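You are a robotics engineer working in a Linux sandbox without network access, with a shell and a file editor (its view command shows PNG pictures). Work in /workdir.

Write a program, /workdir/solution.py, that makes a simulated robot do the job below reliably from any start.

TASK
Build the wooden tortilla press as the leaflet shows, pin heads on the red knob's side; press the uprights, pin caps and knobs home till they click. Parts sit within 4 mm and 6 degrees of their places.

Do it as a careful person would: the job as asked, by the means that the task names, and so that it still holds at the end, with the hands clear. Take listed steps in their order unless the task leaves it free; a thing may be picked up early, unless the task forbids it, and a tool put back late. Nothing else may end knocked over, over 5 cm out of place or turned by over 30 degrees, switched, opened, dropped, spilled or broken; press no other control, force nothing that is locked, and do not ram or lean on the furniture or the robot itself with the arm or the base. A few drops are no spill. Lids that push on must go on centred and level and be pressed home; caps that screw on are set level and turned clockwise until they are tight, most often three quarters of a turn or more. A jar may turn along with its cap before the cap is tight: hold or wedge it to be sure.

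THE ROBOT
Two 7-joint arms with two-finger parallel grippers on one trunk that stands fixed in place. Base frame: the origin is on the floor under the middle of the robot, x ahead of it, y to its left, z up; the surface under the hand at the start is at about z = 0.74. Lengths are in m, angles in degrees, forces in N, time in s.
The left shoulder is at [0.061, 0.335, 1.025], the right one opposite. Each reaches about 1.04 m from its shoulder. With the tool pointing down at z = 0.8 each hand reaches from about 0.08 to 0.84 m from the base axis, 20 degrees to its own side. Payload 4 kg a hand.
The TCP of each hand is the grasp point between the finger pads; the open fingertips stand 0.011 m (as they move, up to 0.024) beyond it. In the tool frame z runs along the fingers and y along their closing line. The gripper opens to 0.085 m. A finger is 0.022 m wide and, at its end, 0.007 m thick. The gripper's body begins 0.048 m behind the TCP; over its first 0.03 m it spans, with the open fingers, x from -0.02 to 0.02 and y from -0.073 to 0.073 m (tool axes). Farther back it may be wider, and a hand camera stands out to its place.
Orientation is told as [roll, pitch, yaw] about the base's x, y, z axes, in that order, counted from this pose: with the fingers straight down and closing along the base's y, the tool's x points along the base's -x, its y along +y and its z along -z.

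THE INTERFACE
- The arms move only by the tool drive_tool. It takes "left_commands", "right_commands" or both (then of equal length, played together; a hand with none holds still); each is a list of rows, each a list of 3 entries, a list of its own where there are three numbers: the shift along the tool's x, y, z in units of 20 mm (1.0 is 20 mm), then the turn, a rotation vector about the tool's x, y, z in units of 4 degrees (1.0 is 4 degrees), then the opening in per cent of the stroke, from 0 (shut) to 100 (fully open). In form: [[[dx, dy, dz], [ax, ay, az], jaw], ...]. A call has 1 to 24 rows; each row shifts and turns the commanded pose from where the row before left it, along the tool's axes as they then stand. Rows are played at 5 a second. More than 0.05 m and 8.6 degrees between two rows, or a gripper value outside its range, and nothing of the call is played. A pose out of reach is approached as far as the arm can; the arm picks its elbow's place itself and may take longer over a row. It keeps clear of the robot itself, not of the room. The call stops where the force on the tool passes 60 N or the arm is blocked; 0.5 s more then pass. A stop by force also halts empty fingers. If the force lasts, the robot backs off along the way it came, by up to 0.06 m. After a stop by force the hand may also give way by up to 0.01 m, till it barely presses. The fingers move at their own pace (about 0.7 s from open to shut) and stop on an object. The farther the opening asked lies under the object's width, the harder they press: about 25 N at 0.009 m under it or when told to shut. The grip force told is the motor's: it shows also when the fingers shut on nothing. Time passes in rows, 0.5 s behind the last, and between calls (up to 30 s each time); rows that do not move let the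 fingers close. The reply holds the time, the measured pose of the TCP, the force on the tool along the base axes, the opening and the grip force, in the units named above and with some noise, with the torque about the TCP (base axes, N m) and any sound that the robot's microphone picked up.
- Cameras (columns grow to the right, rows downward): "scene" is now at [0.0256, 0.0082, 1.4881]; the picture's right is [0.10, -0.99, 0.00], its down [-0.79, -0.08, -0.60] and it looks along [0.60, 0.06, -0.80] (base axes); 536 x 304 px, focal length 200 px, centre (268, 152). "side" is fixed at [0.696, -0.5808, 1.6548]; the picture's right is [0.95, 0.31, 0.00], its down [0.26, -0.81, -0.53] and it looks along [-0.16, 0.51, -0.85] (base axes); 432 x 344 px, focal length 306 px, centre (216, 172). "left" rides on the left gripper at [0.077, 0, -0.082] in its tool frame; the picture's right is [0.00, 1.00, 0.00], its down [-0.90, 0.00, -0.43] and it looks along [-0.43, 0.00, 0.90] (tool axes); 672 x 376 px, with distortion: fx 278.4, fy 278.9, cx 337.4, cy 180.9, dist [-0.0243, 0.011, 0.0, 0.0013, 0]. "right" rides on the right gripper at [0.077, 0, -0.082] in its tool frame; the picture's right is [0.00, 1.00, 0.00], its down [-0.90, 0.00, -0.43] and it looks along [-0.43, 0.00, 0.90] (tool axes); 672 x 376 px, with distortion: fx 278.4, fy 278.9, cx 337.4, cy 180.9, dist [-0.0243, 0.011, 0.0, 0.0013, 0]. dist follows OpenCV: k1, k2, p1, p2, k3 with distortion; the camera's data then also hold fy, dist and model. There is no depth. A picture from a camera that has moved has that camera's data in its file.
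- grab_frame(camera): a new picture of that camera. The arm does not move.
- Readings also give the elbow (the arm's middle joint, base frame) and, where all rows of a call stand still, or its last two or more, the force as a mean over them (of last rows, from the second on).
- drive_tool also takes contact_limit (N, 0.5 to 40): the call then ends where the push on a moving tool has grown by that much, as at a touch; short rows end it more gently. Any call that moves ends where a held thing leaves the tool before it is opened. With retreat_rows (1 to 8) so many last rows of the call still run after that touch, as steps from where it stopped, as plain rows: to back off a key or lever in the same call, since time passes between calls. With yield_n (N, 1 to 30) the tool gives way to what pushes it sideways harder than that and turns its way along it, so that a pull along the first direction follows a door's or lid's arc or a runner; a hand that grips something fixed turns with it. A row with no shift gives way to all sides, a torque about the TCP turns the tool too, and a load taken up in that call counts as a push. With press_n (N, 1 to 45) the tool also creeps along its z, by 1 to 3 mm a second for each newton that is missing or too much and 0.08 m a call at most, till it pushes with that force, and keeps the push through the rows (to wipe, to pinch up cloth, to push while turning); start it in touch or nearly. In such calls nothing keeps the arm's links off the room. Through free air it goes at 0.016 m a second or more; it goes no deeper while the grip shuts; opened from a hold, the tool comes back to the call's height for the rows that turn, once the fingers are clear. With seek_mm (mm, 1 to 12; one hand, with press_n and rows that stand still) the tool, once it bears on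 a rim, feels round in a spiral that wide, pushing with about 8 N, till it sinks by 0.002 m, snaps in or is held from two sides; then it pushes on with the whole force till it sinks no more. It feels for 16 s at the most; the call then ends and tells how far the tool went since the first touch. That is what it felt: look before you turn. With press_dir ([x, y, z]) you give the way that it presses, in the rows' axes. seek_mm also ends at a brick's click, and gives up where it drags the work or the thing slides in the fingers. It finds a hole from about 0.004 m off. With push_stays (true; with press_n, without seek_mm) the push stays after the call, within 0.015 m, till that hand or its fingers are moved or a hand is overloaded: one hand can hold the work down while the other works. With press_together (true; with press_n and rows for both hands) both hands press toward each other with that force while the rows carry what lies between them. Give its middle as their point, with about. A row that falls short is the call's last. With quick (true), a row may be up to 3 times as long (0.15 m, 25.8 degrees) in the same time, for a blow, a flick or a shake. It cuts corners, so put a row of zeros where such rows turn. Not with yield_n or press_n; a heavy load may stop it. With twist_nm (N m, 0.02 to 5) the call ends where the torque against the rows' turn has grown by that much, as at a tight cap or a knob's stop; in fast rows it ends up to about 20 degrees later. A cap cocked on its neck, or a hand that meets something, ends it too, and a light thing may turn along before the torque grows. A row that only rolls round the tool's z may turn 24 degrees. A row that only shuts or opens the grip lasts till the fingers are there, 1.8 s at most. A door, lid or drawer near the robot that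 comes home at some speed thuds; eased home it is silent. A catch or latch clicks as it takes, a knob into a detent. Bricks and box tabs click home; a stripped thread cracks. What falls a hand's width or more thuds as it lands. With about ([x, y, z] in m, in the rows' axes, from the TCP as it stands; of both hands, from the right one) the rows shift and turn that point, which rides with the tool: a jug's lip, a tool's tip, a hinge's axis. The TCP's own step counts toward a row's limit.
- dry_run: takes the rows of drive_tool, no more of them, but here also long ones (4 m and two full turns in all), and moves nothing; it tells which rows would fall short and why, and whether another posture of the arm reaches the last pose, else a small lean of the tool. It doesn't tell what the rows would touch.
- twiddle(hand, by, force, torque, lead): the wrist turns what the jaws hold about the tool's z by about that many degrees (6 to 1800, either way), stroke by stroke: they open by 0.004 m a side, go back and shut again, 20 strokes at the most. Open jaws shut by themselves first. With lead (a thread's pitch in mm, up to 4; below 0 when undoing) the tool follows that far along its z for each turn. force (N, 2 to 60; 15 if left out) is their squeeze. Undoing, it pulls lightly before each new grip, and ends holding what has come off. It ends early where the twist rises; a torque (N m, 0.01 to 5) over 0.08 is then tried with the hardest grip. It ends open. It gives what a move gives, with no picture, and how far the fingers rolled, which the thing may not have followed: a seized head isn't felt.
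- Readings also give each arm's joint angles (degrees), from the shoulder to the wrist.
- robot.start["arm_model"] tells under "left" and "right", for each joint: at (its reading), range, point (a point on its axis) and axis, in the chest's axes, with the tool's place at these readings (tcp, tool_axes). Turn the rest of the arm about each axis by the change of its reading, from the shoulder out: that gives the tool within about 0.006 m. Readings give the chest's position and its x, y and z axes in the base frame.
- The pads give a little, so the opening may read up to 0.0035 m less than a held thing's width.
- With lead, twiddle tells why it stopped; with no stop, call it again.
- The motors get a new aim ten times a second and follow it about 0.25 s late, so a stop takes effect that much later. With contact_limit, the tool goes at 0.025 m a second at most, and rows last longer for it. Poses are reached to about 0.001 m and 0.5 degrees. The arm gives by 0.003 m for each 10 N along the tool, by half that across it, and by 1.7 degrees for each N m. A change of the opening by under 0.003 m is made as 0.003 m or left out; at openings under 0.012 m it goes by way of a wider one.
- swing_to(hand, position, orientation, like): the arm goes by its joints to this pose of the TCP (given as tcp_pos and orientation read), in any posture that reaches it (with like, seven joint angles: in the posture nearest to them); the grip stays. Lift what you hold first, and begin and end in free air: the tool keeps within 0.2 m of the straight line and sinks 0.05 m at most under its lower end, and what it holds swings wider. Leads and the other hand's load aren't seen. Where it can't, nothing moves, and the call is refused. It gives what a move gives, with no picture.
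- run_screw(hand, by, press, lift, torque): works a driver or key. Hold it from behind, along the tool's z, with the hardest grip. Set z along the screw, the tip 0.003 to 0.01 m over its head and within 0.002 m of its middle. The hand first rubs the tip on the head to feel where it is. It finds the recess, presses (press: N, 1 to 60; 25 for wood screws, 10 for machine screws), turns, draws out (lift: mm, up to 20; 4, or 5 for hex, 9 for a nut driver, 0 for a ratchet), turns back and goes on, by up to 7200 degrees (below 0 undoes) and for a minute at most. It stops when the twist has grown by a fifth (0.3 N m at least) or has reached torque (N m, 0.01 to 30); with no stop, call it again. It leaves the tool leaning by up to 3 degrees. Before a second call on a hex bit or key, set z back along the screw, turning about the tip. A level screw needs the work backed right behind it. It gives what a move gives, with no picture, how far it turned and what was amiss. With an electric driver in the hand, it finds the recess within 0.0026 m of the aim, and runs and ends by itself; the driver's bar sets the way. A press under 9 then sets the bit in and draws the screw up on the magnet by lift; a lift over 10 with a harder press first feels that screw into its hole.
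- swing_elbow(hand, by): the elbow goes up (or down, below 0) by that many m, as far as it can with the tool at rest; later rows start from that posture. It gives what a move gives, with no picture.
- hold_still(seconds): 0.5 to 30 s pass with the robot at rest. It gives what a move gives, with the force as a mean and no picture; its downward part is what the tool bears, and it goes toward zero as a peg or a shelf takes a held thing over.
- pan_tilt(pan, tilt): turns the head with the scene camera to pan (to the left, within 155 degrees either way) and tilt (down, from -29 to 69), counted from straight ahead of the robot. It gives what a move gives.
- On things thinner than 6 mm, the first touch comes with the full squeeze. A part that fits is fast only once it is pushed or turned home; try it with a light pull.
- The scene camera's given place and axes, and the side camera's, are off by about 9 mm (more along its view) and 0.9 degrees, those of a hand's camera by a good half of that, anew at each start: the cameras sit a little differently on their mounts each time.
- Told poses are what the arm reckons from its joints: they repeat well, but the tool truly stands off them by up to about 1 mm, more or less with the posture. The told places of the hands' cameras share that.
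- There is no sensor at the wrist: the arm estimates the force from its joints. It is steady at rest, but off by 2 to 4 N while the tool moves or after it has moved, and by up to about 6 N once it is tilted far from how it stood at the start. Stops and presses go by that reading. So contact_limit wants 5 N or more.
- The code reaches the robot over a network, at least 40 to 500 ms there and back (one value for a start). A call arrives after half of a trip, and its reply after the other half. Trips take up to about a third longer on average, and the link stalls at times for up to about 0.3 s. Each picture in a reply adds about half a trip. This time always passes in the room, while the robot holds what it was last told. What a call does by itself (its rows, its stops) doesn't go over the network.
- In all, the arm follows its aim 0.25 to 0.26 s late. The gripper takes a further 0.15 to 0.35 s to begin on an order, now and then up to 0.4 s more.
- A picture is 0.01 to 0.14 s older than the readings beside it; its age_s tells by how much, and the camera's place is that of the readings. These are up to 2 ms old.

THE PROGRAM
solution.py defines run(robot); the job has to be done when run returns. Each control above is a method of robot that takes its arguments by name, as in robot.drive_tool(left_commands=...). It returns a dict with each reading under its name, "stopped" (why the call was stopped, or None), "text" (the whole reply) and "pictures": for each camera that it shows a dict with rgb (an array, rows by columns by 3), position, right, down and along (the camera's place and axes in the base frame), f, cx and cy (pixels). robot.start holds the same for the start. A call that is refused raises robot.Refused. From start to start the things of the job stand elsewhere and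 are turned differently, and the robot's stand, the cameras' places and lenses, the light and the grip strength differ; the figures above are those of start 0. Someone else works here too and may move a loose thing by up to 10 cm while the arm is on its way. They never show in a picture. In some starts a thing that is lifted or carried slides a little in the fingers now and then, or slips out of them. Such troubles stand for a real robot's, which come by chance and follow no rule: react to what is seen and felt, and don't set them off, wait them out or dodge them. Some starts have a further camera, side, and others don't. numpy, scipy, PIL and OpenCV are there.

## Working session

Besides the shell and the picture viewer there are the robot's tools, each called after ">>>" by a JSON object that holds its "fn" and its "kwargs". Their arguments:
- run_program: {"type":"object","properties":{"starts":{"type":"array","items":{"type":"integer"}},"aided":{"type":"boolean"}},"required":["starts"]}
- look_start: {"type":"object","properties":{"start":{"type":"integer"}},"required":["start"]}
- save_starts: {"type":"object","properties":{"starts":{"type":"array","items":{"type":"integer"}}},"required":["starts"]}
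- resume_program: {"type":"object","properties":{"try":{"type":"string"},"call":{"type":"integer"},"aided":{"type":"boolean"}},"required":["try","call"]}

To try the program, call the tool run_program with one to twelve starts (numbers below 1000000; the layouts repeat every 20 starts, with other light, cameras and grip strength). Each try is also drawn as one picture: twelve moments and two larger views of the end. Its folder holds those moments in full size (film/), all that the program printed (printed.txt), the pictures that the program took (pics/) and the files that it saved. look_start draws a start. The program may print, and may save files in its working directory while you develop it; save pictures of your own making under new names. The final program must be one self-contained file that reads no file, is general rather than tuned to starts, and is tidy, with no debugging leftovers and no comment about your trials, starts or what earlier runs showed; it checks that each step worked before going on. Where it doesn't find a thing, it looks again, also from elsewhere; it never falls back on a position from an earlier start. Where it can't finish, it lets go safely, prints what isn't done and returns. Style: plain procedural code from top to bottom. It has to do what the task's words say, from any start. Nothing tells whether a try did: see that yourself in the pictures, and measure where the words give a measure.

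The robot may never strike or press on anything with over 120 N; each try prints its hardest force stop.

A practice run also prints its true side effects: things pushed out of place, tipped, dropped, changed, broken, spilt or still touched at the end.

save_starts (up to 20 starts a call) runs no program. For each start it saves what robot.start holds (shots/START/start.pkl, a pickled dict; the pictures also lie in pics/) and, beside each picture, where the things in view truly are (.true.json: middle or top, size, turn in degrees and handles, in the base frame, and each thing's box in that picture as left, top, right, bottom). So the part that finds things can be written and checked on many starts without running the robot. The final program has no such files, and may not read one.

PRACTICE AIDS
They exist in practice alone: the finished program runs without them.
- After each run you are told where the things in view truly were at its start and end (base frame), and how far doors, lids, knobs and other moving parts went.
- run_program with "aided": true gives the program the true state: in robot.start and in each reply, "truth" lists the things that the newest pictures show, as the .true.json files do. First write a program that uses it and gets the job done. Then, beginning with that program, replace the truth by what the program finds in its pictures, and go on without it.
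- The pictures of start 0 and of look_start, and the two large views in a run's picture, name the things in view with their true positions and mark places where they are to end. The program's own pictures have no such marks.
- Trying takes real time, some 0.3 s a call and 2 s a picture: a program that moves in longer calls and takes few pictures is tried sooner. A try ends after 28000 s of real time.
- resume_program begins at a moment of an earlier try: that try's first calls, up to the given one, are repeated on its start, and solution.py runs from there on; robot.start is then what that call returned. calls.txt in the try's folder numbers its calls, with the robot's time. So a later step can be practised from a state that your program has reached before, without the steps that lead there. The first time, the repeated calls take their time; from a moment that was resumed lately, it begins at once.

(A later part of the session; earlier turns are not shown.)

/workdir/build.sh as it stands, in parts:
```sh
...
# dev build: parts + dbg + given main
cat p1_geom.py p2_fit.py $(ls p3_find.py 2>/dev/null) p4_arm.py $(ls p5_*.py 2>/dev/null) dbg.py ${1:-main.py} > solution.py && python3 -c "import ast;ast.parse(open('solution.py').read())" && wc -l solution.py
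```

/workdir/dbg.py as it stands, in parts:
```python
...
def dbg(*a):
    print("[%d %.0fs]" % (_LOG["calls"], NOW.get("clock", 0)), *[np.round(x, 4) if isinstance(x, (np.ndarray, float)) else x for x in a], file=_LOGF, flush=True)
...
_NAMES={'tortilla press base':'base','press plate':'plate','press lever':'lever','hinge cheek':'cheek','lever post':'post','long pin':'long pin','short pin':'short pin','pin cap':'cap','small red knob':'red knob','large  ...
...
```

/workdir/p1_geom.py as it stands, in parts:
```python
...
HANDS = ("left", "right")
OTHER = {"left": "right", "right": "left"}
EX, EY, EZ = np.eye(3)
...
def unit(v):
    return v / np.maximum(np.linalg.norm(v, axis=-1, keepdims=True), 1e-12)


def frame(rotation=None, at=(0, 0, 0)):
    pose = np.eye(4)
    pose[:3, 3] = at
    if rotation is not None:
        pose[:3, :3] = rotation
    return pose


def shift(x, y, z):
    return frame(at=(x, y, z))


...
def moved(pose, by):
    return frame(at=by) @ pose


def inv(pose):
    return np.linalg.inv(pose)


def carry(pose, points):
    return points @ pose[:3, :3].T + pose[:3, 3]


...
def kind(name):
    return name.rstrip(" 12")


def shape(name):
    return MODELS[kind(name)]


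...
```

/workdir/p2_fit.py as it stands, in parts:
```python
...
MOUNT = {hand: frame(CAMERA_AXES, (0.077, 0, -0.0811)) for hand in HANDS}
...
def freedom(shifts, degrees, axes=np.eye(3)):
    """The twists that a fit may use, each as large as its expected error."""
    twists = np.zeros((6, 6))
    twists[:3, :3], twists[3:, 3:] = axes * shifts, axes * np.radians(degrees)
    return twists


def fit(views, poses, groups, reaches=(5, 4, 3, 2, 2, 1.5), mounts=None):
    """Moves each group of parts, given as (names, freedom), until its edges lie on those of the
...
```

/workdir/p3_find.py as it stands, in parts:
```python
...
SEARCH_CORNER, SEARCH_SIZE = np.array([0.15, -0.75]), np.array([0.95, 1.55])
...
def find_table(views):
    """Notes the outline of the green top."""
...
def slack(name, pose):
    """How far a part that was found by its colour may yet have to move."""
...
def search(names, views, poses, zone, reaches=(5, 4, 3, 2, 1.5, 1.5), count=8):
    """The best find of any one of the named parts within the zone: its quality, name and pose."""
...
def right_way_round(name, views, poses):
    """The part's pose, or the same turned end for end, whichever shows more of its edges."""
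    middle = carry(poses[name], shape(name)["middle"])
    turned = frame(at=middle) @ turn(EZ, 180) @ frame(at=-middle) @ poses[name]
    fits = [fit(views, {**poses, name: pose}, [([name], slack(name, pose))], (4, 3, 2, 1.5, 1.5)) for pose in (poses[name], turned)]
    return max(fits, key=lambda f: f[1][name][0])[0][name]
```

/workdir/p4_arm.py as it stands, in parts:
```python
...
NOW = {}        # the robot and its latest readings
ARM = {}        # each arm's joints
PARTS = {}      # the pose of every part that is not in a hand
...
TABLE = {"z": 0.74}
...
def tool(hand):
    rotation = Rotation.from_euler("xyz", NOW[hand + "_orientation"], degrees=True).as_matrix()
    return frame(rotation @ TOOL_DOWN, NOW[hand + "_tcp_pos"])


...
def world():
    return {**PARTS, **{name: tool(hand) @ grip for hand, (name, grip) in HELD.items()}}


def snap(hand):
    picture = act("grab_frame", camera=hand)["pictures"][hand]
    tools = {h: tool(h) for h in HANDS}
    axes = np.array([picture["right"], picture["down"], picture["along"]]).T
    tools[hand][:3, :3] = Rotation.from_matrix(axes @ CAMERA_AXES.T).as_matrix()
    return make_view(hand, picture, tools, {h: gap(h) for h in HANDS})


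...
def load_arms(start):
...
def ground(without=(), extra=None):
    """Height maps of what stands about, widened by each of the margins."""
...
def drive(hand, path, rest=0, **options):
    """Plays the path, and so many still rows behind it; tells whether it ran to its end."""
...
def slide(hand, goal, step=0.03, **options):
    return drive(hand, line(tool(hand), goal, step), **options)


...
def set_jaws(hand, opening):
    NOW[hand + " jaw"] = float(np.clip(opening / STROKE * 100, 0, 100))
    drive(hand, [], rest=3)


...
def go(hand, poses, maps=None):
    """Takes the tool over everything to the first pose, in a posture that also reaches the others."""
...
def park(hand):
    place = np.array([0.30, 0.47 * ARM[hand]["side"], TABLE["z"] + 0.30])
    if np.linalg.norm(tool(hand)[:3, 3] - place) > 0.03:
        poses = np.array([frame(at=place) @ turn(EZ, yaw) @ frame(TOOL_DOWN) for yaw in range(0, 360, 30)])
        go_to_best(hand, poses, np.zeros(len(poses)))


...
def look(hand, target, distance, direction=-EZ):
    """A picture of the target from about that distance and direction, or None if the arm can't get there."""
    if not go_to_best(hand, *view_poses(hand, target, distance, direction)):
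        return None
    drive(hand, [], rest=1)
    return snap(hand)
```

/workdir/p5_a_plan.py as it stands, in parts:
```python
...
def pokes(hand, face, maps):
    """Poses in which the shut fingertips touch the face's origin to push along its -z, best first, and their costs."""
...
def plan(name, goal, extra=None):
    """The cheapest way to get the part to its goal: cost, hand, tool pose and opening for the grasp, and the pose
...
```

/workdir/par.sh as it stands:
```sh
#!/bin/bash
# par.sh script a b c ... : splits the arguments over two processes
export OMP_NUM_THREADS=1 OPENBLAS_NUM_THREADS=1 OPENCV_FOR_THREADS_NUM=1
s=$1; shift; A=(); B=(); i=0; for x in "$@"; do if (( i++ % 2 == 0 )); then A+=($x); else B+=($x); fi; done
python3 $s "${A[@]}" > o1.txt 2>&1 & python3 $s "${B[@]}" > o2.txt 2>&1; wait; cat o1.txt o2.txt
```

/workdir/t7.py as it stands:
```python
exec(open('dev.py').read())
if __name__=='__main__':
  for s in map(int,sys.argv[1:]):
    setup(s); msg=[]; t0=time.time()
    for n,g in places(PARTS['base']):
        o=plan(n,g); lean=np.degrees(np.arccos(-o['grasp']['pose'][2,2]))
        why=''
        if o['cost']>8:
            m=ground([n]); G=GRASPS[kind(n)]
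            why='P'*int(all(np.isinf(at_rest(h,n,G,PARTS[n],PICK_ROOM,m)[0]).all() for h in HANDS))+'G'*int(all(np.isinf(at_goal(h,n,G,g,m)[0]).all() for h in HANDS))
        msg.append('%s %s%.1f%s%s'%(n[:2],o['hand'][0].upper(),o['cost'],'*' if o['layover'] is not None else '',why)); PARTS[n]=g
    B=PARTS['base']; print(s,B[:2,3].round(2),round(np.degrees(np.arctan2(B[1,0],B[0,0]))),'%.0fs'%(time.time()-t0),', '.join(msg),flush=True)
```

View /workdir/pics/a.png

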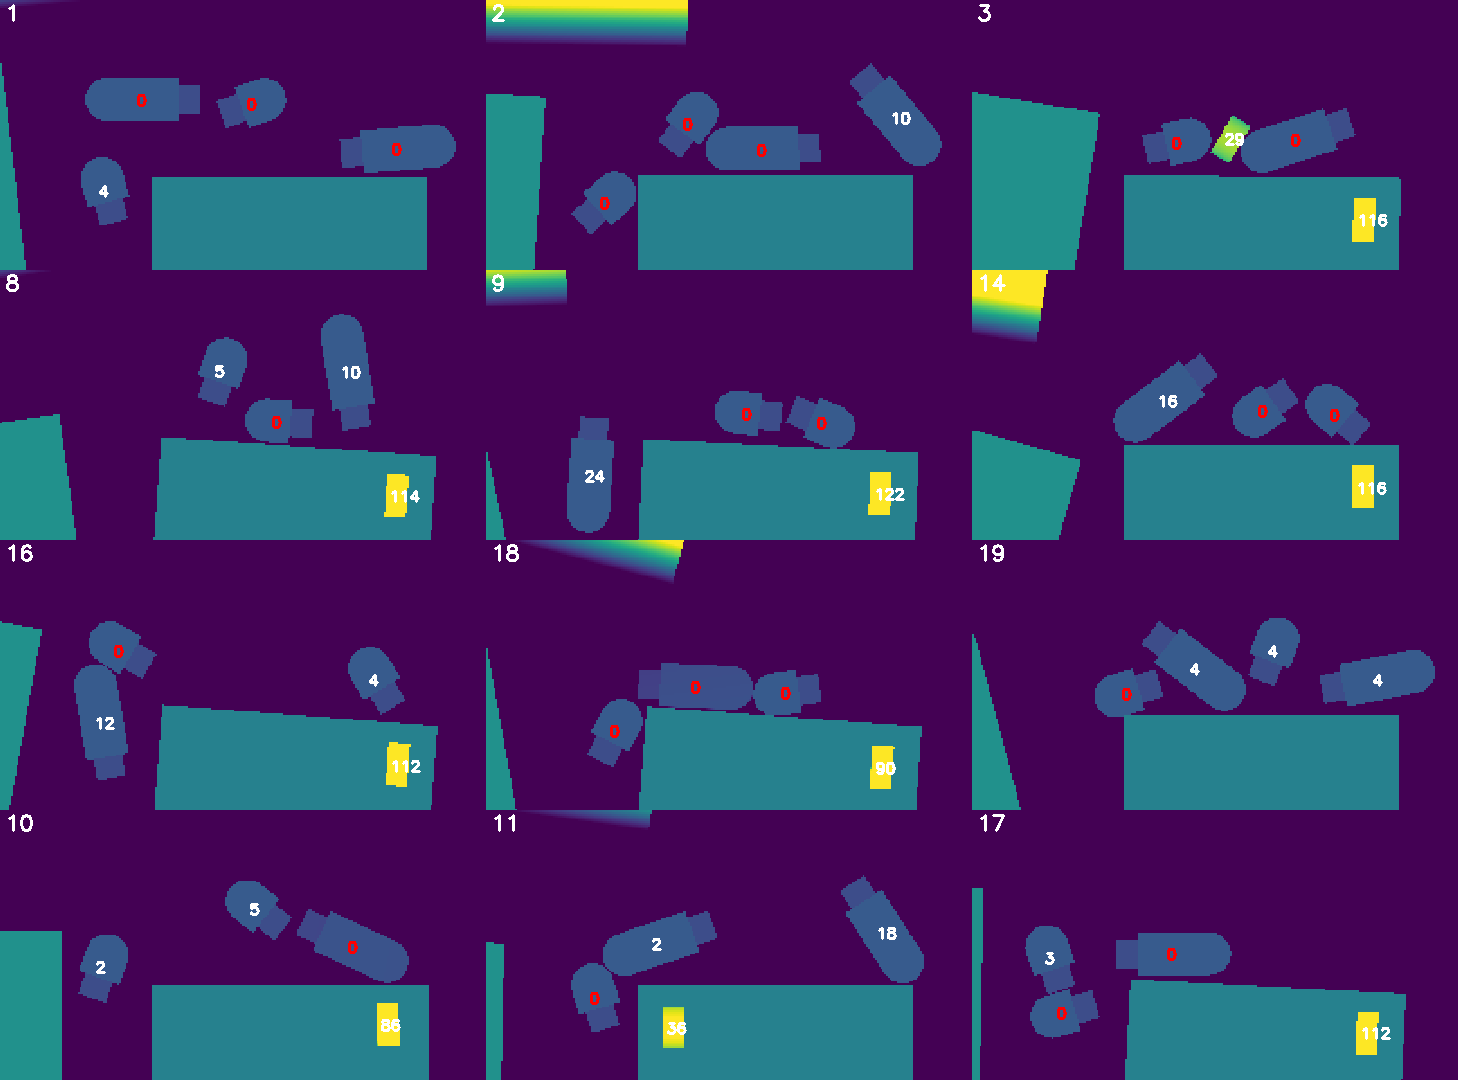

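```bash
cd /workdir
cat > p5_b_see.py <<'EOF'


# ---------------------------------------------------------------- keeping track of things

SURVEY = {"left": ((0.55, 0.40), (0.64, 0.14), (0.45, 0.22)), "right": ((0.46, -0.08), (0.66, -0.14), (0.54, -0.36))}
OVERHEAD = frame(np.array([[0, -1, 0], [-1, 0, 0], [0, 0, -1.0]]).T)
WHOLE_TABLE = np.array([SEARCH_CORNER, SEARCH_CORNER + SEARCH_SIZE])
SMALL_PARTS = (["cheek 1", "cheek 2", "post 1", "post 2"], ["long pin", "short pin"], ["cap 1", "cap 2"],
               ["red knob"], ["green knob"])
BUILT = []      # the parts that sit on the base


def middle_of(name):
    return carry(PARTS[name], shape(name)["middle"])


def survey(offset=0.0):
    """Pictures of the whole table from above."""
    views = []
    for hand in HANDS:
        park(OTHER[hand])
        for x, y in SURVEY[hand]:
            if go(hand, [shift(x + offset, y - offset, TABLE["z"] + 0.41) @ OVERHEAD @ inv(MOUNT[hand])]):
                views.append(snap(hand))
    return views


def collect(names, views, zone, least, **options):
    """Finds as many of the named parts as the views show well enough."""
    names = [name for name in names if name not in world()]
    while names:
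        quality, name, pose = search(names, views, world(), zone, **options)
        if quality < least:
            break
        PARTS[name] = pose
        names.remove(name)


def work_zone():
    """The table without the end where other people's things lie."""
    zone = WHOLE_TABLE.copy()
    if "board" in PARTS:
        zone[1, 1] = PARTS["board"][1, 3] + 0.22
    return zone


def calibrate(views, names, coarse):
    """Corrects the cameras' seats on the hands, the table's height and the parts' poses together."""
    for reaches in [(10, 8, 6, 5, 4, 3)] * coarse + [(3, 2, 2, 1.5, 1.5, 1.5)]:
        groups = [([name], freedom((0.004, 0.004, 0), (0, 0, 1))) for name in names if name in PARTS]
        PARTS.update(fit(views, PARTS, groups, reaches, freedom((0.004,) * 3, (0.6,) * 3))[0])


def find_all(views):
    for name in ("base", "block"):
        collect([name], views, WHOLE_TABLE, 0.15, reaches=(10, 8, 6, 4, 3, 2), count=2)
    if "base" not in PARTS:
        return
    calibrate(views, ("base", "block"), 2)
    collect(["leaflet"], views, PARTS["base"][:2, 3] + np.array([(0.2, -0.25), (0.5, 0.25)]), 0.5, count=1)
    for name in ("board", "plate", "lever"):
        collect([name], views, work_zone(), 0.25, count=3)
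    for name in ("base", "block", "lever"):
        if name in PARTS:
            PARTS[name] = right_way_round(name, views, PARTS)
    for names in SMALL_PARTS:
        collect(names, views, work_zone(), 0.35)


def get_bearings():
    """Surveys the table, calibrates both cameras on the base and finds every part."""
    views = survey()
    find_table(views)
    find_all(views)
    if "base" not in PARTS:
        views += survey(0.05)
        find_all(views)
    if "base" not in PARTS:
        return False
    for hand in HANDS[::-1]:
        park(OTHER[hand])
        side = ARM[hand]["side"]
        for x, y in ((0.8, 0), (0.1, -0.8 * side), (-0.3, 0.2 * side), (0.4, 0.6 * side)):
            views += filter(None, [look(hand, middle_of("base"), 0.25, unit(np.array([x, y, -1.0])))])
    calibrate(views, ("base", "block"), 2)
    TABLE["views"] = views
    for name in ("base", "block", "lever"):
        if name in PARTS:
            PARTS[name] = right_way_round(name, views, PARTS)
    for name in [name for name in PARTS if name not in ("base", "block", "leaflet")]:
        PARTS[name] = fit(views, PARTS, [([name], slack(name, PARTS[name]))], (7, 5, 4, 3, 2, 1.5))[0][name]
    del PARTS["leaflet"]
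    collect(["leaflet"], views, PARTS["base"][:2, 3] + np.array([(0.2, -0.25), (0.5, 0.25)]), 0.5, count=1)
    return True
EOF
python3 - <<'EOF'
s=open('p4_arm.py').read()
s=s.replace('place = np.array([0.30, 0.47 * ARM[hand]["side"], TABLE["z"] + 0.30])','place = np.array([0.26, 0.56 * ARM[hand]["side"], TABLE["z"] + 0.31])')
s=s.replace('''    drive(hand, [], rest=1)
    return snap(hand)''','''    return snap(hand)''').replace('''def snap(hand):
''','''def snap(hand):
    drive(hand, [], rest=1)
''')
open('p4_arm.py','w').write(s)
s=open('dbg.py').read()
s+='''
def truth_err(tag=""):
    if "truth" not in NOW: return
    out=[]
    for t in NOW["truth"]:
        k=_NAMES.get(t["name"])
        W=world(); c=[(np.linalg.norm(carry(W[n],shape(n)["middle"])-t["centre"]),n) for n in W if kind(n)==k]
        if c:
            n=min(c)[1]; out.append("%s %s"%(n,((carry(W[n],shape(n)["middle"])-t["centre"])*1000).round(1)))
    dbg("est-truth",tag,"; ".join(out))
def F(h): return np.round(NOW[h+"_force"],1)
'''
open('dbg.py','w').write(s)
EOF
cat > main.py <<'EOF'

def run(robot):
    NOW.update(robot.start,robot=robot); load_arms(robot.start)
    t0=_time.time(); get_bearings(); dbg(sorted(PARTS),_time.time()-t0,[ (MOUNT[h][:3,3]*1000).round(1) for h in HANDS])
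    park('left'); h='right'
    look(h,middle_of('block'),.35); truth_err()
    lying=[n for n in SMALL_PARTS[0] if abs(PARTS[n][2,0])>.9]
    def drag(n,face,by,lean,force):
        P,c=pokes(h,face,ground([n]))
        k=np.flatnonzero(np.abs(np.degrees(np.arccos(-P[:,2,2]))-lean)<3)
        if len(k)==0: dbg('no poke',n,lean); return
        p=P[k[0]]
        if not go(h,[moved(p,(0,0,.03)),p,moved(p,by)]): dbg('no go'); return
        set_jaws(h,0)
        before=[t for t in (snap(h),NOW['truth'])[1] if _NAMES.get(t['name'])==kind(n)]
        slide(h,moved(p,(0,0,-.004)),step=.005,contact_limit=5); dbg('touch',(tool(h)[:3,3]-p[:3,3])*1000,F(h))
        d=list(tool(h)[:3,:3].T@-EZ)
        drive(h,[],rest=3,press_n=force,press_dir=d); dbg('pressed',(tool(h)[:3,3]-p[:3,3])*1000,F(h))
        slide(h,moved(tool(h),by),step=.005,press_n=force,press_dir=d); dbg('dragged',(tool(h)[:3,3]-p[:3,3])*1000,F(h))
        slide(h,moved(tool(h),(0,0,.06))); set_jaws(h,.085)
        after=[t for t in (snap(h),NOW['truth'])[1] if _NAMES.get(t['name'])==kind(n)]
        dbg(n,lean,force,by,[(t['centre'],t['yaw']) for t in before],[(t['centre'],t['yaw']) for t in after])
        PARTS[n]=moved(PARTS[n],by)
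    for n,lean,force in zip(lying,(0,30,20),(6,6,12)):
        drag(n,frame(at=middle_of(n)+(0,0,.009)),np.array([.03,0,0]),lean,force)
    drag('base',PARTS['base'],np.array([-.03,0,0]),0,25)
    drag('base',PARTS['base'],np.array([-.04,0,0]),20,40)
    park(h)
EOF
./build.sh
```

```text
1381 solution.py
```

>>> {"fn": "run_program", "kwargs": {"starts": [9], "aided": true}}

```text
start 9: the program ran to its end; ended at 249 s after 135 calls; force stops 0; side effects: none; picture: runs/009_start9/film.png
truly, at the start (base frame, m): tortilla press base middle [0.441, 0.138, 0.756], turned -78.0 degrees; long pin middle [0.422, -0.202, 0.802], turned -93.0 degrees; short pin middle [0.419, -0.259, 0.79], turned -93.0 degrees; press plate middle [0.385, 0.443, 0.769], turned -89.0 degrees; press lever middle [0.419, 0.334, 0.765], turned -89.0 degrees; hinge cheek middle [0.561, -0.152, 0.749], turned -97.0 degrees; hinge cheek middle [0.554, -0.214, 0.749], turned 71.0 degrees; lever post middle [0.509, -0.021, 0.749], turned -4.0 degrees; lever post middle [0.494, -0.263, 0.798], turned -93.0 degrees; pin cap middle [0.425, -0.146, 0.776], turned -93.0 degrees; pin cap middle [0.428, -0.089, 0.776], turned -93.0 degrees; small red knob middle [0.362, -0.116, 0.782], turned -93.0 degrees; large green knob middle [0.356, -0.221, 0.786], turned -93.0 degrees; socket block middle [0.429, -0.175, 0.754], turned -93.0 degrees; leaflet middle [0.741, 0.211, 0.873], turned -88.0 degrees; parts board middle [0.418, 0.439, 0.743], turned -89.0 degrees
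truly, at the end (base frame, m): tortilla press base middle [0.333, 0.088, 0.756], turned -76.0 degrees; long pin middle [0.422, -0.202, 0.802], turned -93.0 degrees; short pin middle [0.419, -0.259, 0.79], turned -93.0 degrees; press plate middle [0.385, 0.443, 0.769], turned -89.0 degrees; press lever middle [0.419, 0.334, 0.765], turned -89.0 degrees; hinge cheek middle [0.592, -0.15, 0.749], turned -96.0 degrees; hinge cheek middle [0.585, -0.214, 0.749], turned 66.0 degrees; lever post middle [0.54, -0.02, 0.749], turned -4.0 degrees; lever post middle [0.494, -0.263, 0.798], turned -93.0 degrees; pin cap middle [0.425, -0.146, 0.776], turned -93.0 degrees; pin cap middle [0.428, -0.089, 0.776], turned -93.0 degrees; small red knob middle [0.362, -0.116, 0.782], turned -93.0 degrees; large green knob middle [0.356, -0.221, 0.786], turned -93.0 degrees; parts board middle [0.418, 0.439, 0.743], turned -89.0 degrees; mill spindle middle [0.545, 0.698, 0.838], turned -90.0 degrees; crank washer middle [0.545, 0.748, 0.778], turned -90.0 degrees
solution.py:1363: RuntimeWarning: invalid value encountered in arccos
  k=np.flatnonzero(np.abs(np.degrees(np.arccos(-P[:,2,2]))-lean)<3)
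```

```bash
cd /workdir; cat $(ls -d runs/* | tail -1)/log.txt | cut -c1-700
```

```text
[67 132s] ['base', 'block', 'board', 'cap 1', 'cap 2', 'cheek 1', 'cheek 2', 'green knob', 'leaflet', 'lever', 'long pin', 'plate', 'post 1', 'post 2', 'red knob', 'short pin'] 179.1986 [array([ 69.5,   2. , -66.4]), array([ 82.7,   4. , -90.3])]
[73 149s] est-truth  base [ 0.   0.8 -1.2]; long pin [ 0.9  0.1 -0.9]; short pin [ 1.3  0.5 -1. ]; plate [ 0.1  2.  -0.7]; lever [-0.6  6.7 -6.8]; cheek 1 [ 0.5  0.9 -1.1]; cheek 2 [ 0.2  0.1 -1.2]; post 2 [ 1.   0.8 -1.1]; post 1 [ 1.4  0.4 -1.4]; cap 2 [ 0.3  0.6 -1.4]; cap 1 [ 0.5  0.4 -1.5]; red knob [ 0.2  1.1 -0.4]; green knob [ 1.3  1.1 -1.1]; block [ 0.5  1.  -1. ]; board [-0.8  1.2 -1.3]
[79 160s]    drive_tool {'contact_limit': 5} ["stopped in row 7 (right hand): the force on the tool changed by as much as was asked; the commanded pose now lies on the row's line, as far along as the tool got"]
[79 160s] touch [-0.0795 -0.3939  0.8148] [0.5 0.5 0.6]
[80 161s] pressed [ 0.3205 -0.0939  0.8148] [-1.2  0.2  6.5]
[81 163s] dragged [30.5205  1.2061  0.8148] [ 0.  -1.9  6.4]
[85 168s] cheek 1 0 6 [0.03 0.   0.  ] [([0.561, -0.152, 0.749], -97.0), ([0.554, -0.214, 0.749], 71.0)] [([0.592, -0.15, 0.749], -96.0), ([0.554, -0.214, 0.749], 71.0)]
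[91 178s]    drive_tool {'contact_limit': 5} ["stopped in row 7 (right hand): the force on the tool changed by as much as was asked; the commanded pose now lies on the row's line, as far along as the tool got"]
[91 178s] touch [ 0.1509 -0.0981  0.8628] [ 2.  -0.1  1.1]
[92 179s] pressed [0.6509 0.3019 0.8628] [ 0.1 -1.8  6.5]
[93 182s] dragged [31.1509  0.4019  1.0628] [-1.5  0.5  7.5]
[97 186s] cheek 2 30 6 [0.03 0.   0.  ] [([0.592, -0.15, 0.749], -96.0), ([0.554, -0.214, 0.749], 71.0)] [([0.592, -0.15, 0.749], -96.0), ([0.585, -0.214, 0.749], 66.0)]
[103 196s]    drive_tool {'contact_limit': 5} ["stopped in row 7 (right hand): the force on the tool changed by as much as was asked; the commanded pose now lies on the row's line, as far along as the tool got"]
[103 196s] touch [-0.1874 -0.05    0.5958] [ 0.6 -0.9  2.5]
[104 198s] pressed [-0.1874 -0.05    0.4958] [-2.2 -3.1 12.6]
[105 200s] dragged [29.6126  1.25    0.6958] [-3.2  0.2 13.1]
[109 204s] post 2 20 12 [0.03 0.   0.  ] [([0.509, -0.021, 0.749], -4.0), ([0.494, -0.263, 0.798], -93.0)] [([0.54, -0.02, 0.749], -4.0), ([0.494, -0.263, 0.798], -93.0)]
[115 216s]    drive_tool {'contact_limit': 5} ["stopped in row 7 (right hand): the force on the tool changed by as much as was asked; the commanded pose now lies on the row's line, as far along as the tool got"]
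[115 216s] touch [0.0824 0.4039 1.0058] [ 0.1 -1.2  1.3]
[116 217s] pressed [-0.0176  0.6039  0.9058] [-4.3 -8.  22.5]
[117 219s] dragged [-22.8176   3.2039   0.8058] [ 3.1 -2.5 28.3]
[121 223s] base 0 25 [-0.03  0.    0.  ] [([0.387, 0.086, 0.756], -78.0)] [([0.368, 0.088, 0.756], -77.0)]
[127 234s]    drive_tool {'contact_limit': 5} ["stopped in row 7 (right hand): the force on the tool changed by as much as was asked; the commanded pose now lies on the row's line, as far along as the tool got"]
[127 234s] touch [ 1.0038 -0.1568  0.7982] [-0.2 -1.7  0.2]
[128 235s] pressed [1.3038 0.3432 0.8982] [-3.2 -7.3 26.7]
[129 237s] dragged [-25.2962   4.8432   0.4982] [13.6 -0.3 40.1]
[133 242s] base 20 40 [-0.04  0.    0.  ] [([0.368, 0.088, 0.756], -77.0)] [([0.333, 0.088, 0.756], -76.0)]
```

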